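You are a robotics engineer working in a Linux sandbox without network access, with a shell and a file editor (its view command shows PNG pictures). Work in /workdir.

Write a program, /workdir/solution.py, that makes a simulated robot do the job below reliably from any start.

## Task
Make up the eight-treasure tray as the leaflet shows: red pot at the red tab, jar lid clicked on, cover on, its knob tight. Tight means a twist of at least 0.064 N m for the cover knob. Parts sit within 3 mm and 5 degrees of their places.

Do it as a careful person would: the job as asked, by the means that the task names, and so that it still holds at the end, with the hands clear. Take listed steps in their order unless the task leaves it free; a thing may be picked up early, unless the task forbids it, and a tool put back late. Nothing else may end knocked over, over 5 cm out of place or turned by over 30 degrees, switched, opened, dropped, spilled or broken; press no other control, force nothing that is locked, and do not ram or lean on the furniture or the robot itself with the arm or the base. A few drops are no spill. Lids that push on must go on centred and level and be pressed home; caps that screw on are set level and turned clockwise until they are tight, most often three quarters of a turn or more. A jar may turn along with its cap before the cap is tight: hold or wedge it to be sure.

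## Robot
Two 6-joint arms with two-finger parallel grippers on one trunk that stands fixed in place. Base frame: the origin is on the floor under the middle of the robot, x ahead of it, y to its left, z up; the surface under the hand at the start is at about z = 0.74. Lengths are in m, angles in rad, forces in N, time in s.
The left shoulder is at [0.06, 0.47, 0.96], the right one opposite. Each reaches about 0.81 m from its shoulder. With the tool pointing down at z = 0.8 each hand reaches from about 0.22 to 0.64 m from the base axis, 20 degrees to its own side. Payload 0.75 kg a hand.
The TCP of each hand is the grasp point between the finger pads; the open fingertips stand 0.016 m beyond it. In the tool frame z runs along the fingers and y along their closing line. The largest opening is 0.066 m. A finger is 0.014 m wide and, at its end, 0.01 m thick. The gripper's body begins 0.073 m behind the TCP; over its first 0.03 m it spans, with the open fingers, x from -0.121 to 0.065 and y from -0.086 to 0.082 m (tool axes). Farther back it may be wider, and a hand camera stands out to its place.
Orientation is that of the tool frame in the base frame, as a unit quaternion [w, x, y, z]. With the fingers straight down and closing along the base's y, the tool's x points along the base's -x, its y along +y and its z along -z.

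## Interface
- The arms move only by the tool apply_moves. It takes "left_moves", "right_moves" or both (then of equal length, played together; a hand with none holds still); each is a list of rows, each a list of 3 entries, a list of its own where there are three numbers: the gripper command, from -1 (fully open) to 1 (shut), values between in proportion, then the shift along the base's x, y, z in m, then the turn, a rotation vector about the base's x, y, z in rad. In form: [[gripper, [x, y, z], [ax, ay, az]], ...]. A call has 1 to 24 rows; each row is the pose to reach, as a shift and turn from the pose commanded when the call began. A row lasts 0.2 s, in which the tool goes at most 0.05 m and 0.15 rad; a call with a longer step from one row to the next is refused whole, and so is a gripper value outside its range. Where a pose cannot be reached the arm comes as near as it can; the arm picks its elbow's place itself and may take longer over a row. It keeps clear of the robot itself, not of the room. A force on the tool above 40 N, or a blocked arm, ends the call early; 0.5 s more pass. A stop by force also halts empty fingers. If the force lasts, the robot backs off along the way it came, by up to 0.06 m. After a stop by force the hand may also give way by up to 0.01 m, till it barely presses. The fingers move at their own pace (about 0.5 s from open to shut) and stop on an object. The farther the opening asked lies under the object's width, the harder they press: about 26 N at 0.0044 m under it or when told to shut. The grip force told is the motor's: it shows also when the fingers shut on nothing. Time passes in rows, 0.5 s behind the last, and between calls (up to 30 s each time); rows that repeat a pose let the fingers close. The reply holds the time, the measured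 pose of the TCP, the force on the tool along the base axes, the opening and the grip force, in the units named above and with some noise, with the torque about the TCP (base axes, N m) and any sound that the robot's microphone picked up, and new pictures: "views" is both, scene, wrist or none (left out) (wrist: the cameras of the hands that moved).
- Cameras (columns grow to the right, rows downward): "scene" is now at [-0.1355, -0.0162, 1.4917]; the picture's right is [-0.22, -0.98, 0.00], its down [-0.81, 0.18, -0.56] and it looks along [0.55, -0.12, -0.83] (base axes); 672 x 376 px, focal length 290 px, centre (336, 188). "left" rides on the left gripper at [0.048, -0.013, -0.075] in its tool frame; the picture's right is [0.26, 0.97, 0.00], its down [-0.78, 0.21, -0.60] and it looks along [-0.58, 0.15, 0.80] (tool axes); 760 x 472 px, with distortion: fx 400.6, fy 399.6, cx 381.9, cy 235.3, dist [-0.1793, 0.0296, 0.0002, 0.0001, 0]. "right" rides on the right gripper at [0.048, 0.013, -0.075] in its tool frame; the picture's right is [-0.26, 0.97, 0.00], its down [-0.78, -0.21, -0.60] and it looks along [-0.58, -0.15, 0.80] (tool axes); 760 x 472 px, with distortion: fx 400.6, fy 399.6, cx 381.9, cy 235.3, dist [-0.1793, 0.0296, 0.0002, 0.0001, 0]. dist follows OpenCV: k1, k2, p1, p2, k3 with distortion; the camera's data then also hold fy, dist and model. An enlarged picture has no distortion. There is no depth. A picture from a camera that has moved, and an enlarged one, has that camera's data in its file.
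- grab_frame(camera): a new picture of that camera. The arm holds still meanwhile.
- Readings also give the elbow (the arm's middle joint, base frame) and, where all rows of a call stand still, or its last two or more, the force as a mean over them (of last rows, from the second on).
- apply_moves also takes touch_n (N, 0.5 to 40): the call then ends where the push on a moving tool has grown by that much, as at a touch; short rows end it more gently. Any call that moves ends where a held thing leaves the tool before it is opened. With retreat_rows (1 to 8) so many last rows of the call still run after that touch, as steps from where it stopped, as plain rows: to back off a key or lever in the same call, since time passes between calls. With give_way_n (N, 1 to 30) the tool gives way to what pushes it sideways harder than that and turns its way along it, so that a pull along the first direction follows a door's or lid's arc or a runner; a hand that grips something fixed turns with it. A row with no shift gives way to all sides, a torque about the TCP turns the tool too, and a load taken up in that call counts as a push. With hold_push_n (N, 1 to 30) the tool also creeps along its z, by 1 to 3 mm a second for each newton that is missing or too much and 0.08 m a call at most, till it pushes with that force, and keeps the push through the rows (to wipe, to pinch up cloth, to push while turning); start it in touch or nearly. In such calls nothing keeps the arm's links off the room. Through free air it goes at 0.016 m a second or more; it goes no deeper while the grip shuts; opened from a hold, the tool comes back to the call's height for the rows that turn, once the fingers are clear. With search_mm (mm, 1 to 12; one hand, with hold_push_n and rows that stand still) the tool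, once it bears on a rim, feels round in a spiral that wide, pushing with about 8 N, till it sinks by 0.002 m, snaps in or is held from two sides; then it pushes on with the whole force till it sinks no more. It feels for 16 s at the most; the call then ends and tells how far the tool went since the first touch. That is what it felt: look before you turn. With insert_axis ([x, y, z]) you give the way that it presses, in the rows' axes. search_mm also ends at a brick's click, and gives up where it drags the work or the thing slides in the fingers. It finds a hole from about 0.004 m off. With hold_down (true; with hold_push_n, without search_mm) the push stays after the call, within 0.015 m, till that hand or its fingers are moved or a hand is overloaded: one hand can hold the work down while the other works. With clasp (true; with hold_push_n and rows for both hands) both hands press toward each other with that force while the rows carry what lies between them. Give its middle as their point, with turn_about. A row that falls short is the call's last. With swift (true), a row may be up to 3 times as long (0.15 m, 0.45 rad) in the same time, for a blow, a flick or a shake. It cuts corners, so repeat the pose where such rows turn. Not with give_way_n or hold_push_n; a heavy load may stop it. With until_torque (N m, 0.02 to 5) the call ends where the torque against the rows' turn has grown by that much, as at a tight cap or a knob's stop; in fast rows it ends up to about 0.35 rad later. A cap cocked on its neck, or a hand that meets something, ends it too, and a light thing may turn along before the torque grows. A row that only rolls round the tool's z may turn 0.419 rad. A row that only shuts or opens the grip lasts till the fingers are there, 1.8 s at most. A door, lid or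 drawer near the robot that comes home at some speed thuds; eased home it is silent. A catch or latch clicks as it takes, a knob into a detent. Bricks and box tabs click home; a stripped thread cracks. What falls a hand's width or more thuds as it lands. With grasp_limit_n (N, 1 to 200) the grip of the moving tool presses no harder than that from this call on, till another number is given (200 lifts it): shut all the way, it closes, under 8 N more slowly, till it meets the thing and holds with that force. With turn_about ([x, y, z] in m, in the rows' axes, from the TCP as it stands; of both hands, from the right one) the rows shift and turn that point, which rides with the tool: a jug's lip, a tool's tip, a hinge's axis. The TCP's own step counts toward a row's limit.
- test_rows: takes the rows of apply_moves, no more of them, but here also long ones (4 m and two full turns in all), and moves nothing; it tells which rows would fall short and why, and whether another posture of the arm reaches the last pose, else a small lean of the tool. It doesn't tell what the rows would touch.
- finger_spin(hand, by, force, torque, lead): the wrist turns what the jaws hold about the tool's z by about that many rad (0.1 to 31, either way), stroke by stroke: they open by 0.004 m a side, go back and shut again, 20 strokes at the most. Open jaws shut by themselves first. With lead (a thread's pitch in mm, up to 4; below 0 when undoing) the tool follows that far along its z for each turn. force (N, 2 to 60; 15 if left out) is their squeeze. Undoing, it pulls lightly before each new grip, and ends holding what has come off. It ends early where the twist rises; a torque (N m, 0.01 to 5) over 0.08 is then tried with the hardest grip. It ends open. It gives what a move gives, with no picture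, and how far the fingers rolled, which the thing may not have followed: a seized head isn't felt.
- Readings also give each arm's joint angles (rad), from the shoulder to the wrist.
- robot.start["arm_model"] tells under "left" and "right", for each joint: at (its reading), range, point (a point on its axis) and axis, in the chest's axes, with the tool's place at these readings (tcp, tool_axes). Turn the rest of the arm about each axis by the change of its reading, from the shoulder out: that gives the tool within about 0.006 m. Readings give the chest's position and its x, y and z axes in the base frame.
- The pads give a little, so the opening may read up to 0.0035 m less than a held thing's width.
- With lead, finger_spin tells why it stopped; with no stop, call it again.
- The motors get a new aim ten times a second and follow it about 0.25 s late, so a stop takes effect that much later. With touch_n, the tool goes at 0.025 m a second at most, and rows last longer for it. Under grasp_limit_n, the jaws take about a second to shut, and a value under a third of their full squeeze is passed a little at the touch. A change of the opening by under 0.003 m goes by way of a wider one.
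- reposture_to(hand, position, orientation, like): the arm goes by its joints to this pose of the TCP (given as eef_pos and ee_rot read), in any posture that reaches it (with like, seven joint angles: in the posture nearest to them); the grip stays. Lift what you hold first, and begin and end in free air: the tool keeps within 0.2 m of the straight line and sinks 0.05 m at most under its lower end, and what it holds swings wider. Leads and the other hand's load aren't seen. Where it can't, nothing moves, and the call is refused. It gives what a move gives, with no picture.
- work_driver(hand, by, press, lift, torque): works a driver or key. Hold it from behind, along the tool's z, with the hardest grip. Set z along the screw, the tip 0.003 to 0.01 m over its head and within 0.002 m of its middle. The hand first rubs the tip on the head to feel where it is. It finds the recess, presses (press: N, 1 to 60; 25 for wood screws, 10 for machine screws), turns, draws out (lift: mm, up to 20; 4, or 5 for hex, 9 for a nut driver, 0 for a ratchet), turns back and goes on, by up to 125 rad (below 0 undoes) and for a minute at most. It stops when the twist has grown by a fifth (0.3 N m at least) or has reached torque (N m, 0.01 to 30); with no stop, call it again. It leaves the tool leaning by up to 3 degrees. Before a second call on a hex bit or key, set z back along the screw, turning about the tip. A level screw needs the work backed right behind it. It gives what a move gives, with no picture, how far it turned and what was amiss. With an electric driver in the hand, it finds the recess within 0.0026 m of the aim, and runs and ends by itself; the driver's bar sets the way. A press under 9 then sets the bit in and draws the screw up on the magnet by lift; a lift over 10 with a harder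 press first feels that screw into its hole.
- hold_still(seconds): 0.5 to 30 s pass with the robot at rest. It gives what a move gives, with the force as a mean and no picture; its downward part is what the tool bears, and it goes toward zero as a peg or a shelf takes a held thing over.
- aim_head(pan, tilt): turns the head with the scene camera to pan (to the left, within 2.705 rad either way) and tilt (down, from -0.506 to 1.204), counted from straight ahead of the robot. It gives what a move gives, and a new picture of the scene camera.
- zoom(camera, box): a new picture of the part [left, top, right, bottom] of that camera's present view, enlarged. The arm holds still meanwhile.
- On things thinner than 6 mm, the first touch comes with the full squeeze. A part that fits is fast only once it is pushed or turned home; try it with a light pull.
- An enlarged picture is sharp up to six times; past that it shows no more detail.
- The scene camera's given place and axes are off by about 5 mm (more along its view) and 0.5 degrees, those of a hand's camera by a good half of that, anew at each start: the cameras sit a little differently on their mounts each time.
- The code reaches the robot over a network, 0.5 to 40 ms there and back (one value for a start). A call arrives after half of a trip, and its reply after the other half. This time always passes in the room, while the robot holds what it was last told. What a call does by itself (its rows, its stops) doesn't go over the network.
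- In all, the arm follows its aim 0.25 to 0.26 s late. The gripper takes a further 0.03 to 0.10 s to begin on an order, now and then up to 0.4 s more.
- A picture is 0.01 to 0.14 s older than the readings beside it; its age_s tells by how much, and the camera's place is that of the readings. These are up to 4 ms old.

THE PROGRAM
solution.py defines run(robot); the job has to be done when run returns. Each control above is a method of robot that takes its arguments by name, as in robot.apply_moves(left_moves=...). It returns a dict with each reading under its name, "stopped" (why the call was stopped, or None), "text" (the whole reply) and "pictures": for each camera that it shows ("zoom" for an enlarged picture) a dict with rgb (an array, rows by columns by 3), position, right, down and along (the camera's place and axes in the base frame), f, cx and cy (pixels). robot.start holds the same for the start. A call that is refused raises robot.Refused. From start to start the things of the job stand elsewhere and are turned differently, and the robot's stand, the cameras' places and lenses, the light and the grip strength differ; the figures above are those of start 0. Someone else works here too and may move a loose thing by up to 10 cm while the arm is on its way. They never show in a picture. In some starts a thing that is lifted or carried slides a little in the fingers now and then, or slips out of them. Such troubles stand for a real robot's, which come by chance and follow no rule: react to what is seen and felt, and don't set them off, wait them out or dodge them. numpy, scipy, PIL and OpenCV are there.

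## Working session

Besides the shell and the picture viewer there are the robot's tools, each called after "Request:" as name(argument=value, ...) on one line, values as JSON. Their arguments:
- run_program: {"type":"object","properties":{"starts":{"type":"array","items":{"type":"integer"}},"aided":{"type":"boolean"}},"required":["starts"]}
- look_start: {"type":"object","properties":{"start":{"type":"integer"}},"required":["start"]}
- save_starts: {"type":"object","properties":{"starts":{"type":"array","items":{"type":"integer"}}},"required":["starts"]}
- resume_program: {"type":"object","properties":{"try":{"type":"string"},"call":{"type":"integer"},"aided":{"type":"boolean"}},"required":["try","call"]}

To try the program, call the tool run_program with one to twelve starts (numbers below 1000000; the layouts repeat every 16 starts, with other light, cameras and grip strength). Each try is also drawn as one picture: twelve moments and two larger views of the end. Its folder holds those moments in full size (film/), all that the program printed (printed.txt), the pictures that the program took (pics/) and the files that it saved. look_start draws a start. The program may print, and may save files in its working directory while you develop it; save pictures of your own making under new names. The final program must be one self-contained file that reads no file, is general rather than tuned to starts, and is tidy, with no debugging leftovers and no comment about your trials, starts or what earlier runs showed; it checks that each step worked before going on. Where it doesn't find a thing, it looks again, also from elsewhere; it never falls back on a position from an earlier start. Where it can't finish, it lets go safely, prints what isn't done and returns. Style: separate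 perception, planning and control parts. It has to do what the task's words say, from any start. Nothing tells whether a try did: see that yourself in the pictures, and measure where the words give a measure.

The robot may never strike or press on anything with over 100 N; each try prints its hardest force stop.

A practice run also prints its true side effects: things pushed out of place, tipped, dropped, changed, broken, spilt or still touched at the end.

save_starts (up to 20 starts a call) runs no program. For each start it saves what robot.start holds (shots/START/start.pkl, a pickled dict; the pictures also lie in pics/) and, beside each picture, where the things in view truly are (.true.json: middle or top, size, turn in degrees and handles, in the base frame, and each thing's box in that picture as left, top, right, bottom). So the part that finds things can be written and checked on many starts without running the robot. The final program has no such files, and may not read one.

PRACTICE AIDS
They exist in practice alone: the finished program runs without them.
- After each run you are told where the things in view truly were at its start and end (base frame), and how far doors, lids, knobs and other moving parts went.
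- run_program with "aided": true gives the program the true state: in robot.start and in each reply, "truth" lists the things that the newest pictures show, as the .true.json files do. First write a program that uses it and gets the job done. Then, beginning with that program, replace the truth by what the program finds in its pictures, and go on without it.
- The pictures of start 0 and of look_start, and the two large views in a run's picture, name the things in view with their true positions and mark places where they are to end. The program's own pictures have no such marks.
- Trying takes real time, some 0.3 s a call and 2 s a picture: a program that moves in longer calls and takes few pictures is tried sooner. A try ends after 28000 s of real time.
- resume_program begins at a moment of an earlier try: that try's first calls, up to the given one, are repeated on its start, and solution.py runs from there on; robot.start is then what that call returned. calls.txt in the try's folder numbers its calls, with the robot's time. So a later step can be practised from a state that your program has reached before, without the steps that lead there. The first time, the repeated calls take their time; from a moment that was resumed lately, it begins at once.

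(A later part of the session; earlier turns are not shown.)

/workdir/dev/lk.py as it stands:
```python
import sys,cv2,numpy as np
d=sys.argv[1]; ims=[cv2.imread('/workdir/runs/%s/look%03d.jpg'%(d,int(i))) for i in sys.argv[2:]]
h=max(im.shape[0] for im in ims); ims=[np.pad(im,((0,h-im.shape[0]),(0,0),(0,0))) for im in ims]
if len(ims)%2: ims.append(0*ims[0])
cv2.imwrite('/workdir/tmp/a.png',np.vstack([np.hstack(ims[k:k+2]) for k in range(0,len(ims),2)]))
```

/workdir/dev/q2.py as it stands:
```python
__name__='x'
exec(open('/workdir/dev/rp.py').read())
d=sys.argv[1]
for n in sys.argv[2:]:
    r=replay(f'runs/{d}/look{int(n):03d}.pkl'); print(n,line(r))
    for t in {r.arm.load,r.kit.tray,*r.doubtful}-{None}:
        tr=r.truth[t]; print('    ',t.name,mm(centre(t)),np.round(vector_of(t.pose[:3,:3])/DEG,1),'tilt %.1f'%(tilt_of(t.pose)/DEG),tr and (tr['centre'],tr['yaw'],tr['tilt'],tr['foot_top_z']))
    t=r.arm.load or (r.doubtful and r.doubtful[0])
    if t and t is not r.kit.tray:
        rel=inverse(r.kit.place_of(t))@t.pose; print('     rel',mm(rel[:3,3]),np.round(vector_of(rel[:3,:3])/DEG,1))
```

```bash
cd /workdir && cat src/24_search.py; for s in 17 20 31 27; do python3 dev/tr.py 021_start$s 0.012 2>&1 | tail -30 | cut -c1-200; done; cat dev/tr.py
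```

```text
# ======================================================================================================
# Perception: finding things, and what else stands on the table
# ======================================================================================================

WORK_AREA = np.array([[0.15, -0.7], [0.9, 0.7]])
LEAFLET_SLOPE = np.tan(60 * DEG)


def table_grid(cell):
    xs, ys = (np.arange(low, high, cell) for low, high in WORK_AREA.T)
    return np.stack(np.meshgrid(xs, ys, [TABLE_Z], indexing="ij"), axis=-1)[:, :, 0]


def blots(view, thing):
    """The places where a view has a patch of the thing's colour and size, each with its score."""
    paint, width, height = thing.blot
    cell = max(0.003, width / 25)
    grid = table_grid(cell)
    pixels = view.project(grid + height * UP)
    shown = view.holds(pixels)
    match = sampled(view.paint_map(paint), pixels) * shown
    if paint != "black":
        match *= ramp(sampled(view.hsv[..., 2], pixels), 0.0, 0.7)
    score = cv2.GaussianBlur(match, (0, 0), width / cell / 4) - cv2.GaussianBlur(match, (0, 0), width / cell / 1.5)
    peaks = (score == cv2.dilate(score, np.ones((9, 9)))) & (score > 0.06) & shown
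    return zip(score[peaks], grid[peaks])


def upright_ways(thing):
    return [rot_z(yaw) for yaw in np.arange(0, thing.period or 0.1, min(15 * DEG, thing.period / 6) or 1)]


def fallen_ways(thing):
    """Rotations in which a thing may have come to rest after a fall: level, leaning on something or on its side."""
    leans = [rot_of(lean * DEG * axis) for lean, count in ((12, 6), (28, 9)) for axis in ring(1, 0, count)]
    ways = [lean @ way for lean in [np.eye(3), *leans] for way in upright_ways(thing)]
    if thing.height > 0.25 * thing.blot[1] and thing.period in (0, 2 * np.pi):
        sides = (0, 67.5, -67.5, 180) if thing.period else (0,)
        ways += [rot_z(yaw * DEG) @ rot_y(np.pi / 2) @ rot_z(-side * DEG) for side in sides for yaw in range(0, 360, 15)]
    return ways


def fitted_near(view, thing, place, others, fallen):
    """Tries the thing's model, turned every way, near a place. Gives the best pose and the share of its edges found."""
    reach = (0.004 + 0.2 * thing.blot[1]) * view.focal[0] / length(place - view.eye)
    step = max(2.0, reach / 7)
    shifts = np.mgrid[-reach:reach + 0.1:step, -reach:reach + 0.1:step].reshape(2, -1).T
    blot, sight = thing.blot[2] * UP, unit(place - view.eye)
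    doubt = free_doubt(0.008, 8 * DEG) + doubt_along(0.02 * sight) if fallen else SOUGHT + doubt_along(0.01 * sight)
    on_others = fallen and any(cv2.pointPolygonTest(footprint(other), place[:2], True) > -0.01 for other in others)
    trials = []
    for way in fallen_ways(thing) if fallen else upright_ways(thing):
        height = TABLE_Z + 0.02 * on_others - ((thing.shape.hull.corners - blot) @ way[2]).min()
        body = Body(pose_of(view.on_level(view.project(place + blot), height) - way @ blot, way), thing.shape, doubt)
        sighting = Sighting(view, body, [] if fallen else others)
        if len(sighting.edges) >= 15:
            trials.append((sighting.contrast(shifts, 1.5 + step / 2).max() / len(sighting.edges), body))
    best = (None, 0.0)
    for contrast, body in sorted(trials, key=lambda trial: -trial[0])[:12 if fallen else 5 if thing.period > np.pi else 1]:
        if contrast > 0.05:
            fit = Fit([view], [body], others, fixed_cameras=True).slide([(view, [body])], reach)
            found, share = fit.refine((12, 7, 4, 3) if fallen else (7, 4, 3)).support(body)
            whole = np.mean(view.holds(view.project(carry(body.pose, thing.shape.hull.corners))))
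            if found >= 15 and share * np.sqrt(whole) > best[1]:
                best = (come_to_rest(view, body), share * np.sqrt(whole))
    return best


def come_to_rest(view, body):
    """The pose of a body that one view has fitted, moved along the line of sight onto the table if it is close to it."""
    place = body.pose[:3, 3]
    height = carry(body.pose, body.shape.hull.corners)[:, 2].min() - TABLE_Z
    if tilt_of(body.pose) < 0.1 * DEG or tilt_of(body.pose) < 4 * DEG and height < 0.004:
        return standing(view.on_level(view.project(place), TABLE_Z), yaw_of(body.pose))
    return body.pose if height > 0.004 else pose_of(view.on_level(view.project(place), place[2] - height), body.pose[:3, :3])


def locate(thing, views, others, near=None, fallen=False):
    """Where the thing stands on the table according to the views, if given not far from a place; or None. If it may have
    fallen, it is also looked for on top of other things, leaning and on its side."""
    taken = [] if fallen else [footprint(other) for other in others]
    leads = [(score, place, view) for view in views for score, place in blots(view, thing)
             if (near is None or length((place - near)[:2]) < 0.15)
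             and all(cv2.pointPolygonTest(outline, place[:2], False) < 0 for outline in taken)]
    best, best_share = None, 0.5
    for _, place, view in sorted(leads, key=lambda lead: -lead[0])[:6 if fallen else 30]:
        pose, share = fitted_near(view, thing, place, others, fallen)
        if share > best_share:
            best, best_share = pose, share
        if best_share > 0.8:
            break
    return best, best_share


def footprint(thing):
    return cv2.convexHull(thing.corners()[:, :2].astype(np.float32))


def tab_turn(tray, views, others):
    """The turn that brings the tray's x to its red tab, or None if no tab shows."""
    scores = np.zeros(8)
    for view in views:
        red = view.paint_map("red").copy()
        for other in others:
            red *= 1 - view.silhouette(other.pose, other.shape.solids, 1)
        pixels = view.project([carry(turned(tray.pose, k * np.pi / 4), TRAY_TAB) for k in range(8)])
        scores = np.maximum(scores, (sampled(red, pixels) * view.holds(pixels)).mean(axis=1))
    return scores.argmax() * np.pi / 4 if scores.max() > 0.2 else None


def covered(view, things):
    return np.any([view.silhouette(thing.pose, [thing.shape.hull], 4) for thing in things], axis=0)


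def closed(mask, size):
    return cv2.morphologyEx(mask.astype(np.uint8), cv2.MORPH_CLOSE, np.ones((size, size)))


def foreign_heights(views, things, cell):
    """How tall anything that is not part of the job can be at each place of the table: as tall as the upright above
    that place stays on dark or coloured parts of the pictures."""
    grid, rises = table_grid(cell), np.arange(0, 0.151, 0.005)
    foreign, bare = np.zeros((2, len(rises), *grid.shape[:2]), bool)
    for view in views:
        marked = closed(((view.hsv[..., 1] > 0.25) | (view.hsv[..., 2] < 0.6)) & ~covered(view, things), 13)
        for k, rise in enumerate(rises):
            pixels = view.project(grid + rise * UP)
            shown = view.holds(pixels)
            hit = sampled(marked, pixels) > 0
            foreign[k] |= shown & hit
            bare[k] |= shown & ~hit
    standing_part = np.logical_and.accumulate(foreign | ~bare & (rises > 0)[:, None, None], axis=0)
    heights = np.max((standing_part & foreign) * rises[:, None, None], axis=0)
    heights[grid[..., 0] < min(thing.corners()[:, 0].min() for thing in things)] = 0
    heights = cv2.morphologyEx(heights.astype(np.float32), cv2.MORPH_OPEN, np.ones((2, 2)))
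    board = leaflet_heights(views, things, grid)
    return np.where(board > 0, board, heights).astype(np.float32)


def leaflet_heights(views, things, grid):
    """The heights of the leaflet: a wide, printed board that leans back behind the things."""
    printed = np.zeros(grid.shape[:2], np.uint8)
    for view in views:
        known, pixels = covered(view, things), view.project(grid)
        crisp = cv2.morphologyEx(view.image, cv2.MORPH_GRADIENT, np.ones((3, 3))).max(axis=2) > 0.07
        printed |= view.holds(pixels) & (sampled(closed(crisp & ~known, 55) * ~known, pixels) > 0)
    labels = cv2.connectedComponents(cv2.morphologyEx(printed, cv2.MORPH_OPEN, np.ones((21, 21))))[1]
    middle = np.mean([thing.pose[:3, 3] for thing in things], axis=0)
    behind = labels[(grid[..., 0] > middle[0]) & (np.abs(grid[..., 1] - middle[1]) < 0.15) & (labels > 0)]
    if not len(behind):
        return np.zeros(grid.shape[:2])
    board = labels == np.bincount(behind).argmax()
    foot = np.percentile(grid[board.argmax(axis=0), 0, 0][board.any(axis=0)], 20)
    across = (board & (grid[..., 0] < foot + 0.04)).any(axis=0)
    return across * (grid[..., 0] >= foot) * np.clip((grid[..., 0] - foot) * LEAFLET_SLOPE, 0.013, 0.26)
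006 None ['tray'] lacquer tray [ 0.505 -0.024  0.755] -> [ 0.491 -0.047  0.755] -90.0 0
012 None ['seed jar'] seed jar [ 0.499 -0.049  0.791] -> [ 0.5   -0.047  0.769] 146.0 0
013 None ['jar lid'] side board [ 0.512 -0.57   0.795] -> [ 0.47  -0.57   0.795] -90.0 0
014 None ['jar lid'] side board [ 0.47  -0.57   0.795] -> [ 0.512 -0.57   0.795] -90.0 0
014 None ['jar lid'] side board [ 0.512 -0.57   0.795] -> [ 0.47  -0.57   0.795] -90.0 0
015 jar lid [] side board [ 0.47  -0.57   0.795] -> [ 0.512 -0.57   0.795] -90.0 0
015 jar lid [] side board [ 0.512 -0.57   0.795] -> [ 0.47  -0.57   0.795] -90.0 0
018 None ['jar lid'] jar lid [ 0.5   -0.048  0.807] -> [ 0.501 -0.047  0.793] -41.0 0
025 None ['red pot'] red snack pot [ 0.434 -0.044  0.806] -> [ 0.429 -0.048  0.771] -90.0 0
031 None ['teal pot'] teal snack pot [ 0.45  -0.096  0.802] -> [ 0.45  -0.097  0.771] -45.0 0
036 None ['orange pot'] orange snack pot [ 0.317 -0.113  0.823] -> [ 0.319 -0.117  0.765] 30.0 0
042 None ['orange pot'] orange snack pot [ 0.499 -0.114  0.803] -> [ 0.5   -0.118  0.771] 0.0 0
047 None ['purple pot'] purple snack pot [0.337 0.09  0.827] -> [0.337 0.089 0.765] 60.0 0
056 None ['purple pot'] purple snack pot [ 0.549 -0.095  0.802] -> [ 0.55  -0.097  0.771] 46.0 0
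062 None ['yellow pot'] yellow snack pot [ 0.567 -0.047  0.798] -> [ 0.571 -0.047  0.771] 90.0 0
068 None ['blue pot'] blue snack pot [0.548 0.002 0.802] -> [0.549 0.004 0.771] 135.0 0
075 None ['pink pot'] pink snack pot [0.499 0.02  0.802] -> [0.5   0.024 0.771] -179.0 0
081 None ['green pot'] green snack pot [0.452 0.001 0.802] -> [0.451 0.002 0.771] -135.0 0
087 None ['cover'] tray cover [ 0.5   -0.046  0.814] -> [ 0.5   -0.046  0.789] -45.0 0
088 None ['cover knob'] side board [ 0.47  -0.57   0.795] -> [ 0.512 -0.57   0.795] -90.0 0
093 None ['cover knob'] cover knob [ 0.499 -0.046  0.836] -> [ 0.532 -0.034  0.82 ] -58.0 90
026 None ['jar lid'] side board [ 0.612 -0.47   0.795] -> [ 0.57  -0.47   0.795] -90.0 0
026 None ['jar lid'] side board [ 0.57  -0.47   0.795] -> [ 0.612 -0.47   0.795] -90.0 0
027 jar lid [] side board [ 0.612 -0.47   0.795] -> [ 0.57  -0.47   0.795] -90.0 0
029 None ['jar lid'] jar lid [0.396 0.051 0.807] -> [0.398 0.054 0.746] 7.0 0
041 None ['red pot'] red snack pot [ 0.411 -0.02   0.827] -> [ 0.413 -0.016  0.765] -90.0 0
047 None ['red pot'] red snack pot [0.504 0.089 0.801] -> [0.502 0.086 0.771] -89.0 0
053 None ['teal pot'] teal snack pot [0.526 0.038 0.802] -> [0.524 0.038 0.771] -44.0 0
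058 None ['orange pot'] orange snack pot [0.436 0.425 0.826] -> [0.435 0.423 0.765] -134.0 0
062 None ['orange pot'] orange snack pot [0.435 0.423 0.765] -> [0.657 0.097 0.788] -20.0 22
066 None ['orange pot'] orange snack pot [0.428 0.409 0.822] -> [0.425 0.407 0.765] -104.0 0
072 None ['orange pot'] orange snack pot [0.574 0.023 0.8  ] -> [0.575 0.018 0.771] 1.0 0
077 None ['purple pot'] purple snack pot [0.41  0.177 0.827] -> [0.41  0.177 0.765] -89.0 0
082 None ['purple pot'] purple snack pot [0.409 0.178 0.826] -> [0.411 0.177 0.765] -90.0 0
087 None ['purple pot'] purple snack pot [0.41  0.177 0.826] -> [0.409 0.179 0.765] -89.0 0
093 None ['purple pot'] purple snack pot [0.621 0.043 0.798] -> [0.624 0.039 0.771] 46.0 0
094 None ['yellow pot'] side board [ 0.57  -0.47   0.795] -> [ 0.612 -0.47   0.795] -90.0 0
094 None ['yellow pot'] side board [ 0.612 -0.47   0.795] -> [ 0.57  -0.47   0.795] -90.0 0
095 None ['yellow pot'] side board [ 0.57  -0.47   0.795] -> [ 0.612 -0.47   0.795] -90.0 0
098 None ['yellow pot'] yellow snack pot [ 0.485 -0.066  0.825] -> [ 0.488 -0.067  0.765] 15.0 0
098 None ['yellow pot'] side board [ 0.612 -0.47   0.795] -> [ 0.57  -0.47   0.795] -90.0 0
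104 None ['yellow pot'] yellow snack pot [0.644 0.092 0.801] -> [0.646 0.089 0.771] 91.0 0
110 None ['blue pot'] blue snack pot [0.622 0.137 0.804] -> [0.624 0.139 0.771] 136.0 0
115 None ['pink pot'] pink snack pot [ 0.4   -0.027  0.826] -> [ 0.402 -0.024  0.765] 150.0 0
121 None ['pink pot'] pink snack pot [0.574 0.157 0.799] -> [0.575 0.159 0.771] -179.0 0
127 None ['green pot'] green snack pot [0.525 0.137 0.802] -> [0.525 0.137 0.771] -134.0 0
133 None ['cover'] tray cover [0.575 0.088 0.814] -> [0.575 0.089 0.789] -89.0 0
134 None ['cover knob'] side board [ 0.57  -0.47   0.795] -> [ 0.612 -0.47   0.795] -90.0 0
134 None ['cover knob'] side board [ 0.612 -0.47   0.795] -> [ 0.57  -0.47   0.795] -90.0 0
135 None ['cover knob'] side board [ 0.57  -0.47   0.795] -> [ 0.612 -0.47   0.795] -90.0 0
138 None ['cover knob'] cover knob [ 0.405 -0.076  0.817] -> [ 0.408 -0.073  0.753] 2.0 0
008 None ['seed jar'] seed jar [ 0.562 -0.123  0.792] -> [ 0.562 -0.125  0.769] 93.0 0
009 None ['jar lid'] side board [ 0.52  -0.67   0.795] -> [ 0.562 -0.67   0.795] -90.0 0
010 None ['jar lid'] side board [ 0.562 -0.67   0.795] -> [ 0.52  -0.67   0.795] -90.0 0
010 None ['jar lid'] side board [ 0.52  -0.67   0.795] -> [ 0.562 -0.67   0.795] -90.0 0
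011 jar lid [] side board [ 0.562 -0.67   0.795] -> [ 0.52  -0.67   0.795] -90.0 0
011 jar lid [] side board [ 0.52  -0.67   0.795] -> [ 0.562 -0.67   0.795] -90.0 0
014 None ['jar lid'] jar lid [ 0.563 -0.125  0.808] -> [ 0.562 -0.125  0.793] 148.0 0
024 None ['red pot'] red snack pot [ 0.496 -0.125  0.804] -> [ 0.492 -0.126  0.771] -90.0 0
030 None ['teal pot'] teal snack pot [ 0.513 -0.173  0.802] -> [ 0.512 -0.175  0.771] -45.0 0
031 None ['orange pot'] orange snack pot [0.367 0.262 0.765] -> [0.367 0.25  0.766] 156.0 0
032 None ['orange pot'] orange snack pot [0.367 0.25  0.766] -> [0.363 0.194 0.765] 152.0 0
036 None ['orange pot'] orange snack pot [0.456 0.017 0.82 ] -> [0.457 0.015 0.765] 45.0 0
042 None ['orange pot'] orange snack pot [ 0.563 -0.193  0.804] -> [ 0.563 -0.195  0.771] 0.0 0
046 purple pot [] side board [ 0.562 -0.67   0.795] -> [ 0.52  -0.67   0.795] -90.0 0
047 None ['purple pot'] purple snack pot [ 0.62  -0.442  0.826] -> [ 0.618 -0.442  0.765] -15.0 0
047 None ['purple pot'] side board [ 0.52  -0.67   0.795] -> [ 0.562 -0.67   0.795] -90.0 0
047 None ['purple pot'] side board [ 0.562 -0.67   0.795] -> [ 0.52  -0.67   0.795] -90.0 0
048 None ['purple pot'] side board [ 0.52  -0.67   0.795] -> [ 0.562 -0.67   0.795] -90.0 0
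048 None ['purple pot'] side board [ 0.562 -0.67   0.795] -> [ 0.52  -0.67   0.795] -90.0 0
049 None ['purple pot'] side board [ 0.52  -0.67   0.795] -> [ 0.562 -0.67   0.795] -90.0 0
049 None ['purple pot'] side board [ 0.562 -0.67   0.795] -> [ 0.52  -0.67   0.795] -90.0 0
050 purple pot [] side board [ 0.52  -0.67   0.795] -> [ 0.562 -0.67   0.795] -90.0 0
053 None ['purple pot'] purple snack pot [ 0.61  -0.175  0.798] -> [ 0.613 -0.175  0.771] 45.0 0
059 None ['yellow pot'] yellow snack pot [ 0.63  -0.126  0.799] -> [ 0.634 -0.124  0.771] 90.0 0
065 None ['blue pot'] blue snack pot [ 0.612 -0.077  0.801] -> [ 0.614 -0.075  0.771] 135.0 0
071 None ['pink pot'] pink snack pot [ 0.564 -0.055  0.802] -> [ 0.565 -0.053  0.771] 180.0 0
077 None ['green pot'] green snack pot [ 0.516 -0.076  0.804] -> [ 0.514 -0.074  0.771] -135.0 0
082 None ['cover'] tray cover [0.45  0.11  0.826] -> [0.449 0.111 0.767] -105.0 0
088 None ['cover'] tray cover [ 0.565 -0.125  0.818] -> [ 0.563 -0.124  0.789] -90.0 0
008 None ['seed jar'] seed jar [ 0.513 -0.124  0.792] -> [ 0.513 -0.125  0.769] -101.0 0
009 None ['jar lid'] side board [ 0.47  -0.67   0.795] -> [ 0.512 -0.67   0.795] -90.0 0
010 None ['jar lid'] side board [ 0.512 -0.67   0.795] -> [ 0.47  -0.67   0.795] -90.0 0
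012 None ['jar lid'] side board [ 0.47  -0.67   0.795] -> [ 0.512 -0.67   0.795] -90.0 0
013 None ['jar lid'] side board [ 0.512 -0.67   0.795] -> [ 0.47  -0.67   0.795] -90.0 0
017 None ['jar lid'] jar lid [ 0.513 -0.124  0.807] -> [ 0.513 -0.125  0.793] -166.0 0
024 None ['red pot'] red snack pot [ 0.445 -0.125  0.801] -> [ 0.442 -0.126  0.771] -90.0 0
030 None ['teal pot'] teal snack pot [ 0.461 -0.174  0.802] -> [ 0.462 -0.175  0.771] -45.0 0
035 None ['orange pot'] orange snack pot [0.406 0.025 0.827] -> [0.407 0.023 0.765] 30.0 0
041 None ['orange pot'] orange snack pot [ 0.51  -0.195  0.802] -> [ 0.513 -0.195  0.771] 0.0 0
047 None ['purple pot'] purple snack pot [ 0.561 -0.175  0.803] -> [ 0.562 -0.175  0.771] 45.0 0
053 None ['yellow pot'] yellow snack pot [ 0.581 -0.125  0.802] -> [ 0.584 -0.125  0.771] 90.0 0
059 None ['blue pot'] blue snack pot [ 0.561 -0.077  0.802] -> [ 0.563 -0.075  0.771] 135.0 0
065 None ['pink pot'] pink snack pot [ 0.511 -0.059  0.799] -> [ 0.513 -0.054  0.771] 180.0 0
071 None ['green pot'] green snack pot [ 0.464 -0.076  0.802] -> [ 0.463 -0.075  0.771] -135.0 0
077 None ['cover'] tray cover [ 0.513 -0.123  0.814] -> [ 0.513 -0.125  0.789] -45.0 0
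078 None ['cover knob'] side board [ 0.47  -0.67   0.795] -> [ 0.512 -0.67   0.795] -90.0 0
078 None ['cover knob'] side board [ 0.512 -0.67   0.795] -> [ 0.47  -0.67   0.795] -90.0 0
079 None ['cover knob'] side board [ 0.47  -0.67   0.795] -> [ 0.512 -0.67   0.795] -90.0 0
"""truth changes over the looks of a run"""
import pickle,glob,sys,numpy as np
last={}
for path in sorted(glob.glob(f'runs/{sys.argv[1]}/look*.pkl')):
    st=pickle.load(open(path,'rb'))
    for t in st['truth'] or []:
        c=np.array(t['centre']); n=t['name']
        if n in last and np.abs(c-last[n]).max()>float(sys.argv[2]) and (st['load'] or '-').split()[0] not in n: print(path[-7:-4],st['load'],st['doubtful'],n,last[n],'->',c,t['yaw'],t['tilt'])
        last[n]=c
```

```bash
cd /workdir && export OMP_NUM_THREADS=1 OPENBLAS_NUM_THREADS=1; python3 dev/lk.py 021_start17 69 70; python3 dev/q2.py 021_start17 69 70; for s in 17 20 31 27; do echo "== $s"; grep -E "\] reach|PRINT" runs/021_start$s/dev.txt | cut -c1-120; done
```

```text
69 corr [0. 0. 0.] [-0.  0.  0.]  AMISS ['pink pot'] 0.3s
     pink pot [ 342.6 -277.5  765.5] [-0.  0. -1.] tilt 0.0 ([0.338, -0.274, 0.765], -91.0, 0, [0.74, 0.791])
     tray [495.7 -50.4 755.5] [   0.     0.  -179.6] tilt 0.0 ([0.491, -0.047, 0.755], -90.0, 0, [0.74, 0.771])
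     rel [ 296.4 -162.7   -6. ] [-0.   0.  88.6]
70 corr [ 0.4  0.4 -0.1] [ 0.1 -0.1 -0. ] pin:122/126 0.2s
     pink pot [ 343.2 -277.2  765.5] [-0.   0.  -0.7] tilt 0.0 ([0.338, -0.274, 0.765], -91.0, 0, [0.74, 0.791])
     tray [495.7 -50.3 755.5] [   0.     0.  -179.7] tilt 0.0 ([0.491, -0.047, 0.755], -90.0, 0, [0.74, 0.771])
     rel [ 296.5 -161.5   -6. ] [-0.  0. 89.]
== 17
[14] reach tray right lean -0 [504.8 -52.4   0. ] [ -0.   0. 180.]
[31] reach seed jar right lean 10 
[63] reach jar lid right lean -15 
[108] reach red pot right lean -0 
[136] reach teal pot right lean -0 
[165] reach orange pot left lean 20 [ 322.3 -117.5    0. ] [  0.   0. 120.]
[189] reach orange pot right lean -0 
[222] reach purple pot left lean -0 [339.5  87.8   0. ] [  0.   0. 150.]
[249] reach purple pot right lean 15 
PRINT 265 Could not put the purple pot in its place: the right arm was stopped: stopped in row 2 (right hand): the held 
[274] reach purple pot right lean 20 
[301] reach yellow pot right lean 40 
[331] reach blue pot right lean 35 
[362] reach pink pot right lean 35 
PRINT 368 Could not put the pink pot in its place: the pink pot is not where it should be.
[377] reach pink pot right lean 35 
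[404] reach green pot left lean 10 
[433] reach cover left lean 30 
[467] reach cover knob right lean 25 
PRINT 496 Could not put the cover knob in its place: the cover knob does not sit in its place.
PRINT 504 Could not put the cover knob in its place: no way found to bring the cover knob to its place.
PRINT 508 Could not put the cover knob in its place: no way found to bring the cover knob to its place.
PRINT 512 Could not put the cover knob in its place: no way found to bring the cover knob to its place.
PRINT 516 Could not put the cover knob in its place: no way found to bring the cover knob to its place.
PRINT 520 Could not put the cover knob in its place: no way found to bring the cover knob to its place.
PRINT 524 Could not put the cover knob in its place: no way found to bring the cover knob to its place.
PRINT 528 Could not put the cover knob in its place: no way found to bring the cover knob to its place.
PRINT 532 Could not put the cover knob in its place: no way found to bring the cover knob to its place.
PRINT 536 Could not put the cover knob in its place: no way found to bring the cover knob to its place.
PRINT 544 Not done: put the cover knob in its place; tighten the cover knob.
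== 20
[14] reach blue pot left lean -0 [509.2 449.9   0. ] [ 0.  0. 15.]
[38] reach tray left lean 10 [569.3  76.2  -0. ] [  0.    0.  179.8]
[57] reach seed jar right lean 15 [394.  44.   0.] [ 0.  0. 45.]
[81] reach seed jar left lean 20 
[112] reach jar lid right lean 15 [394.  44.   0.] [ 0.  0. 90.]
PRINT 120 Planning anew: the jar lid has been moved.
[120] reach jar lid right lean 15 [394.  44.   0.] [ 0.  0. 90.]
[148] reach jar lid left lean 20 
[191] reach red pot right lean -0 [409.5 -28.    0. ] [0. 0. 0.]
[215] reach red pot left lean 10 
[247] reach teal pot right lean 30 
[277] reach orange pot left lean -5 [435.3 414.7   0. ] [  0.   0. -45.]
[303] reach orange pot left lean 50 
PRINT 318 Could not put the orange pot in its place: the left arm was stopped: stopped in row 6 (left hand): the held th
[326] reach orange pot left lean -20 [425.2 398.1   0. ] [  0.   0. -15.]
[352] reach orange pot left lean 50 
[383] reach purple pot left lean -0 [409.5 168.    0. ] [0. 0. 0.]
[406] reach purple pot left lean -0 [409.5 168.    0. ] [0. 0. 0.]
[431] reach purple pot left lean -0 [409.5 168.    0. ] [0. 0. 0.]
[454] reach purple pot left lean 40 
[487] reach yellow pot right lean 35 [484.1 -76.8   0. ] [  0.   0. 105.]
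[512] reach yellow pot left lean 45 
[545] reach blue pot left lean 25 
[573] reach pink pot right lean -0 [398.3 -34.5   0. ] [  -0.   -0. -120.]
[599] reach pink pot left lean 10 
[630] reach green pot left lean -0 
[660] reach cover left lean 20 
[688] reach cover knob right lean 45 [402. -84.   0.] [  0.   0. -30.]
[717] reach cover knob left lean 25 
PRINT 750 Could not put the cover knob in its place: the cover knob does not sit in its place.
[758] reach cover knob left lean 35 
[786] reach cover knob left lean 30 
PRINT 1040 The tray is made up and its knob is tight.
== 31
[14] reach seed jar right lean 10 
[42] reach jar lid right lean 10 
[82] reach red pot right lean -0 
PRINT 94 Could not put the red pot in its place: the right arm was stopped: stopped in row 2 (right hand): the held thin
[102] reach red pot right lean -0 
[130] reach teal pot right lean -0 
[159] reach orange pot left lean 10 [454.3  34.5   0. ] [  0.   0. 120.]
PRINT 164 Planning anew: the orange pot has been moved.
[164] reach orange pot left lean 15 [464.7  17.3   0. ] [  0.   0. 135.]
[186] reach orange pot right lean 15 
[214] reach purple pot right lean -0 [ 627.9 -440.8    0. ] [ 0.  0. 75.]
[238] reach purple pot right lean 15 
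[267] reach yellow pot right lean 30 
[296] reach blue pot right lean 35 
[326] reach pink pot right lean 40 
[361] reach green pot right lean 25 
[392] reach cover left lean 10 [458. 112.   0.] [  0.   0. -15.]
[418] reach cover right lean 35 
[453] reach cover knob right lean 25 
[481] reach cover knob right lean 20 
PRINT 1049 The tray is made up and its knob is tight.
== 27
[14] reach seed jar right lean -0 
[45] reach jar lid right lean -0 
PRINT 59 Could not put the jar lid in its place: the right arm was stopped: stopped in row 7 (right hand): the held thin
[67] reach jar lid right lean 5 
[105] reach red pot right lean -0 
[133] reach teal pot right lean -5 
[164] reach orange pot left lean -5 [418.3  22.5   0. ] [  0.   0. 120.]
[189] reach orange pot right lean 10 
[221] reach purple pot right lean 5 
[251] reach yellow pot right lean 25 
[283] reach blue pot right lean 20 
[315] reach pink pot right lean -15 
[344] reach green pot right lean 20 
[370] reach cover left lean 50 
[404] reach cover knob right lean 5 
[434] reach cover knob right lean 5 
PRINT 677 The tray is made up and its knob is tight.
```

View /workdir/tmp/a.png

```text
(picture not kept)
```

```bash
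cd /workdir && cat src/20_vision.py
```

```text
# ======================================================================================================
# Perception: pictures, edges and the fit of models to them
# ======================================================================================================

# paint: hue and its tolerance (degrees), least saturation, most saturation
PAINTS = {
    "red": (1, 12, 0.2, 2), "teal": (176, 16, 0.2, 2), "orange": (23, 9, 0.25, 2), "purple": (277, 18, 0.2, 2),
    "yellow": (48, 9, 0.25, 2), "blue": (224, 16, 0.2, 2), "pink": (336, 14, 0.16, 0.7), "green": (125, 24, 0.2, 2),
    "gold": (43, 13, 0.3, 2), "trim": (40, 18, 0.25, 2),
}


def ramp(values, low, high):
    return np.clip((values - low) / (high - low), 0, 1)


def white_of(rgb):
    """The colour of the light, from the picture's light and nearly grey parts."""
    pixels = rgb[::3, ::3].reshape(-1, 3).astype(np.float32) + 1
    pixels = pixels[pixels.max(axis=1) < 250]
    white = np.ones(3, np.float32)
    for spread in (0.4, 0.2, 0.1):
        balanced = pixels / white
        level = balanced.mean(axis=1)
        grey = np.ptp(balanced, axis=1) < spread * level
        if grey.sum() < 200:
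            break
        grey &= level >= 0.7 * np.percentile(level[grey], 90)
        white = np.median(pixels[grey], axis=0)
    return np.maximum(white, 30)


class Body:
    """Something whose pose is sought. `doubt` is the covariance of the pose (3 shifts and 3 turns along the base axes,
    about the pivot), or None if it is known. A body with a `carrier` moves along with that other body."""

    def __init__(self, pose, shape=None, doubt=None, pivot=None):
        self.pose, self.shape, self.doubt, self.pivot = pose, shape, doubt, pivot
        self.carrier = self.covariance = None


class View:
    """A picture with its lens; `camera` is the Body of the camera that took it."""

    def __init__(self, picture, camera, white=None):
        self.camera = camera
        self.focal = np.array([picture["f"], picture.get("fy", picture["f"])])
        self.centre = np.array([picture["cx"], picture["cy"]]) - 0.5
        self.dist = picture.get("dist")
        self.white = white_of(picture["rgb"]) if white is None else white
        self.image = cv2.GaussianBlur(picture["rgb"].astype(np.float32) / self.white.astype(np.float32), (0, 0), 0.7)
        self.size = np.array(self.image.shape[1::-1])
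        self.hsv = cv2.cvtColor(self.image, cv2.COLOR_RGB2HSV)
        self.blind = np.zeros(self.image.shape[:2], np.uint8)
        self.maps = {}

    @property
    def eye(self):
        return self.camera.pose[:3, 3]

    def project(self, points):
        """Pixels of points; those that the lens cannot show come out far outside the picture."""
        local = (np.asarray(points) - self.eye) @ self.camera.pose[:3, :3]
        plane = local[..., :2] / np.maximum(local[..., 2:], 1e-4)
        if self.dist is not None:
            k1, k2, p1, p2, k3 = self.dist
            x, y = plane[..., 0], plane[..., 1]
            r2 = np.minimum(x * x + y * y, 2.5)
            gain = 1 + r2 * (k1 + r2 * (k2 + r2 * k3))
            plane = np.stack([x * gain + 2 * p1 * x * y + p2 * (r2 + 2 * x * x),
                              y * gain + 2 * p2 * x * y + p1 * (r2 + 2 * y * y)], axis=-1)
        return plane * self.focal + self.centre

    def ray(self, pixel):
        plane = (np.asarray(pixel, float) - self.centre) / self.focal
        if self.dist is not None:
            plane = cv2.undistortPoints(plane.reshape(1, 1, 2), np.eye(3), np.asarray(self.dist, float)).ravel()
        return self.camera.pose[:3, :3] @ unit(np.r_[plane, 1.0])

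    def on_level(self, pixel, z):
        ray = self.ray(pixel)
        return self.eye + ray * (z - self.eye[2]) / min(ray[2], -1e-3)

    def holds(self, pixels, margin=0.0):
        """Which pixels lie in the picture and are not blanked out."""
        columns, rows = np.moveaxis(np.clip(pixels.round(), 0, self.size - 1).astype(int), -1, 0)
        return np.all((pixels >= margin) & (pixels <= self.size - 1 - margin), axis=-1) & (self.blind[rows, columns] == 0)

    def may_show(self, body):
        pixels = self.project(carry(body.pose, body.shape.hull.corners))
        return np.all(pixels.max(axis=0) > 0) and np.all(pixels.min(axis=0) < self.size)

    def silhouette(self, pose, solids, margin):
        """A mask of what convex solids cover in the picture, grown by a margin in pixels."""
        mask = np.zeros_like(self.blind)
        for solid in solids:
            points = carry(pose, solid.corners)
            points = points[(points - self.eye) @ self.camera.pose[:3, 2] > 0.005]
            if len(points) >= 3:
                outline = cv2.convexHull(np.clip(self.project(points), -2e4, 2e4).round().astype(np.int32))
                cv2.fillConvexPoly(mask, outline, 1)
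                cv2.polylines(mask, [outline], True, 1, 2 * margin + 1)
        return mask

    def paint_map(self, paint):
        """How well each pixel matches a paint, from 0 to 1."""
        if paint not in self.maps:
            hue, saturation, value = cv2.split(self.hsv)
            if paint == "black":
                match = ramp(value, 0.62, 0.42) * ramp(saturation * value, 0.2, 0.1)
            elif paint == "white":
                match = ramp(value, 0.45, 0.7) * ramp(saturation, 0.32, 0.18)
            else:
                middle, tolerance, low, high = PAINTS[paint]
                match = (ramp(np.abs(wrapped(hue - middle, 360)), 1.5 * tolerance, 0.75 * tolerance)
                         * ramp(saturation, low - 0.1, low + 0.1) * ramp(saturation, high + 0.08, high - 0.08)
                         * ramp(value, 0.14, 0.3))
            if paint == "trim":
                blue = self.image[..., 2]
                match = np.maximum(match, ramp(blue / (cv2.morphologyEx(blue, cv2.MORPH_CLOSE, np.ones((11, 11))) + 0.01), 0.88, 0.72))
            self.maps[paint] = match.astype(np.float32)
        return self.maps[paint]


def sampled(image, pixels):
    pixels = pixels.astype(np.float32)
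    return cv2.remap(image, pixels[..., 0], pixels[..., 1], cv2.INTER_LINEAR, borderMode=cv2.BORDER_REPLICATE)


class Sighting:
    """The edges of one body that should show in one view, and the places where the picture has such edges."""

    def __init__(self, view, body, others):
        self.view, self.body = view, body
        eye = carry(inverse(body.pose), view.eye)
        parts = [part for part in body.shape.solids + body.shape.borders if part.paint]
        outlines = [part.outline(eye) for part in parts]
        edges = np.concatenate(outlines)
        paints = np.concatenate([[part.paint] * len(outline) for part, outline in zip(parts, outlines)])
        lighter = np.concatenate([np.full(len(outline), isinstance(part, Border))
                                  for part, outline in zip(parts, outlines)])
        shown = view.holds(view.project(carry(body.pose, edges[:, 0])), 4)
        shown &= np.abs(np.einsum("nj,nj->n", edges[:, 1], unit(eye - edges[:, 0]))) < 0.97
        self.edges, self.paints, self.lighter = edges[shown], paints[shown], lighter[shown]
        if len(self.edges):
            shown = ~self.hidden(eye, others)
            self.edges, self.paints, self.lighter = self.edges[shown], self.paints[shown], self.lighter[shown]
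        self.pixels, self.normals = self.in_picture()
        self.offsets = self.strengths = None

    def hidden(self, eye, others):
        """Which edges are hidden, or have the same paint of the same body behind them."""
        points = self.edges[:, 0]
        sight = unit(points - eye)
        across = unit(np.cross(self.edges[:, 1], sight))
        beside = points - 0.0008 * across * np.sign(np.einsum("nj,nj->n", across, self.edges[:, 2]))[:, None]
        hidden = np.zeros(len(points), bool)
        for solid in self.body.shape.solids:
            hidden |= solid.cuts(points, eye, -0.0002)
            alike = (self.paints == solid.paint) & ~self.lighter
            if alike.any():
                hidden[alike] |= solid.cuts(beside[alike] + 0.3 * sight[alike], eye, -0.0001)
        for other in others:
            if other is not self.body:
                into = inverse(other.pose) @ self.body.pose
                starts, end = carry(into, points - 0.002 * sight), carry(into, eye)
                if other.shape.hull.cuts(starts, end, 0.0005).any():
                    for solid in other.shape.solids:
                        hidden |= solid.cuts(starts, end, 0.0005)
        return hidden

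    def in_picture(self):
        """The edges' pixels and their outward normals in the picture."""
        point, direction, inward = self.edges.transpose(1, 0, 2)
        pixels, ahead, inside = self.view.project(
            carry(self.body.pose, np.stack([point, point + 1e-4 * direction, point + 1e-4 * inward])))
        normals = unit((ahead - pixels)[:, ::-1] * [1, -1])
        return pixels, normals * np.where(np.einsum("nj,nj->n", normals, inside - pixels) > 0, -1, 1)[:, None]

    def contrast(self, shifts, reach):
        """For each shift of the whole outline in the picture: how much better its inside matches than its outside."""
        total = np.zeros(len(shifts))
        for paint in set(self.paints):
            chosen = np.flatnonzero(self.paints == paint)
            chosen, count = chosen[::1 + len(chosen) // 200], len(chosen)
            pixels, step = self.pixels[chosen] + shifts[:, None], reach * self.normals[chosen]
            match, value = self.view.paint_map(paint), self.view.hsv[..., 2]
            inside, outside = sampled(match, pixels - step), sampled(match, pixels + step)
            lighter = inside * np.clip(4 * (sampled(value, pixels - step) - sampled(value, pixels + step)), -1, 1)
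            total += count * np.where(self.lighter[chosen], 0.6 * lighter, inside - outside).mean(axis=1)
        return total

    def search(self, reach):
        """Finds, across each edge and within a reach in pixels, the three best matching steps in the picture."""
        steps = np.arange(-reach - 2.5, reach + 2.75, 0.5)
        line = self.pixels[:, None] + steps[None, :, None] * self.normals[:, None]
        sideways = self.normals[:, None, ::-1] * [1, -1]
        colours = sum(sampled(self.view.image, line + k * sideways) for k in (-1.2, 0, 1.2)) / 3
        match = np.zeros(line.shape[:2], np.float32)
        for paint in set(self.paints):
            match[self.paints == paint] = sampled(self.view.paint_map(paint), line[self.paints == paint])
        change = colours[:, 2:-6] - colours[:, 6:-2]
        slope = np.linalg.norm(colours[:, 3:-5] - colours[:, 5:-3], axis=2)
        inside, outside = np.maximum(match[:, :-8], match[:, 1:-7]), match[:, 8:]
        size = np.linalg.norm(change, axis=2)
        quality = inside * np.where(self.lighter[:, None], ramp(change.max(axis=2), 0.015, 0.08)
                                    * (change.max(axis=2) > -change.min(axis=2)),
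                                    ramp(size, 0.03, 0.16) * (1 - 0.8 * ramp(outside, 0.4, 0.9)))
        left, middle, right = slope[:, :-2], slope[:, 1:-1], slope[:, 2:]
        quality = quality[:, 1:-1] * ((middle >= left) & (middle > right))
        quality *= ramp(middle / ((middle * (quality > 0.3)).max(axis=1, keepdims=True) + 1e-9), 0.15, 0.5)
        places = steps[5:-5] + 0.25 * np.clip((left - right) / np.minimum(left - 2 * middle + right, -1e-9), -1, 1)
        best = np.argsort(-quality, axis=1)[:, :3]
        self.offsets, self.strengths = np.take_along_axis(places, best, 1), np.take_along_axis(quality, best, 1)

    def misses(self, scale):
        """Each edge's distance in pixels to the step that suits it best, and the weight which that step gets."""
        points = carry(self.body.pose, self.edges[:, 0])
        moved = np.einsum("nj,nj->n", self.view.project(points) - self.pixels, self.normals)
        misses = self.offsets - moved[:, None]
        weights = self.strengths / (1 + (misses / scale) ** 2) ** 2
        best = weights.argmax(axis=1)[:, None]
        return np.take_along_axis(misses, best, 1)[:, 0], np.take_along_axis(weights, best, 1)[:, 0]

    def gradients(self):
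        """The edges' points, and how their pixels move along the normals when the points move."""
        points = carry(self.body.pose, self.edges[:, 0])
        moved = self.view.project(points + 1e-5 * np.eye(3)[:, None]) - self.view.project(points)
        return points, np.einsum("knj,nj->nk", moved, self.normals) / 1e-5

    def found(self):
        """How many of the edges have a step right where they should be."""
        misses, weights = self.misses(2.0)
        return int(np.sum((np.abs(misses) < 1.3) & (weights > 0.15)))


class Fit:
    """Moves bodies and cameras, as far as their doubt allows, until the bodies' edges lie on the pictures' edges."""

    PIXEL_NOISE, FEWEST_EDGES = 1.5, 20

    def __init__(self, views, sought, others=(), ignored=(), fixed_cameras=False):
        self.views, self.sought, self.ignored = list(views), list(sought), ignored
        self.others = self.sought + [body for body in others if body not in self.sought]
        cameras = [] if fixed_cameras else {id(view.camera): view.camera for view in self.views}.values()
        self.free = [body for body in (*cameras, *self.sought) if body.doubt is not None]
        self.origins = [body.pose for body in self.free]
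        self.pivots = [self.pivot_of(body) for body in self.free]
        self.twists = np.zeros((len(self.free), 6))
        self.sightings = []

    @staticmethod
    def pivot_of(body):
        return body.pose[:3, 3] if body.pivot is None else body.pivot

    def sight(self):
        self.sightings = [Sighting(view, body, self.others) for view in self.views for body in self.sought
                          if body not in self.ignored and view.may_show(body)]
        self.sightings = [sighting for sighting in self.sightings if len(sighting.edges) >= 4]

    def solve(self, equations):
        """One Gauss-Newton step on (sighting, misses, weights) triples."""
        size = 6 * len(self.free)
        if not size:
            return
        normal = block_diag(*[np.linalg.inv(body.doubt) for body in self.free])
        pull = -normal @ self.twists.ravel()
        for sighting, misses, weights in equations:
            points, gradients = sighting.gradients()
            jacobian = np.zeros((len(points), size))
            for body, sign in ((sighting.body, 1), (sighting.body.carrier, 1), (sighting.view.camera, -1)):
                if body in self.free:
                    k = self.free.index(body)
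                    arms = points - self.pivots[k] - self.twists[k, :3]
                    jacobian[:, 6 * k:6 * k + 6] += sign * np.hstack([gradients, np.cross(arms, gradients)])
            weighted = jacobian.T * weights / self.PIXEL_NOISE ** 2
            normal += weighted @ jacobian
            pull += weighted @ misses
        covariance = np.linalg.inv(normal)
        self.start_from(self.twists + (covariance @ pull).reshape(-1, 6))
        for k, body in enumerate(self.free):
            body.covariance = covariance[6 * k:6 * k + 6, 6 * k:6 * k + 6]

    def start_from(self, twists):
        """Moves each free body by a twist from where it was at first."""
        self.twists = twists
        for k, body in enumerate(self.free):
            body.pose = twisted(self.origins[k], twists[k], self.pivots[k])
            if body.carrier in self.free:
                j = self.free.index(body.carrier)
                body.pose = twisted(body.pose, twists[j], self.pivots[j])
        return self

    def slide(self, groups, reach, step=None):
        """Coarse start: for each (view, bodies) group, finds the shift in the picture, of up to `reach` pixels, that
        suits the bodies' outlines best, and moves what is free by that much."""
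        self.sight()
        equations = []
        for view, bodies in groups:
            sightings = [s for s in self.sightings if s.view is view and s.body in bodies]
            count = sum(len(sighting.edges) for sighting in sightings)
            if count < self.FEWEST_EDGES:
                continue
            best = np.zeros(2)
            for span, pace in ((reach, step or max(2.0, reach / 16)), (4.0, 1.0)):
                shifts = best + np.mgrid[-span:span + 0.1:pace, -span:span + 0.1:pace].reshape(2, -1).T
                scores = sum(sighting.contrast(shifts, 1.5 + pace / 2) for sighting in sightings)
                best = shifts[np.argmax(scores * (1 - 0.25 * np.linalg.norm(shifts, axis=1) / reach))]
            if scores.max() > 0.08 * count:
                equations += [(s, s.normals @ best, np.full(len(s.edges), 0.2)) for s in sightings]
        if equations:
            self.solve(equations)
        return self

    def refine(self, reaches=(9, 5, 3)):
        for reach in reaches:
            self.sight()
            for sighting in self.sightings:
                sighting.search(reach)
            for scale in (0.9, 0.6, 0.45, 0.35):
                self.solve([(s, *s.misses(scale * reach)) for s in self.sightings])
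        return self

    def undo(self):
        for body, origin in zip(self.free, self.origins):
            body.pose = origin

    def expected(self, *bodies):
        """How many of the bodies' edges should show."""
        return sum(len(sighting.edges) for sighting in self.sightings if sighting.body in bodies)

    def support(self, *bodies):
        """How many of the bodies' edges were found, and which share of those that should show."""
        found = sum(sighting.found() for sighting in self.sightings if sighting.body in bodies)
        return found, found / max(1, self.expected(*bodies))
```

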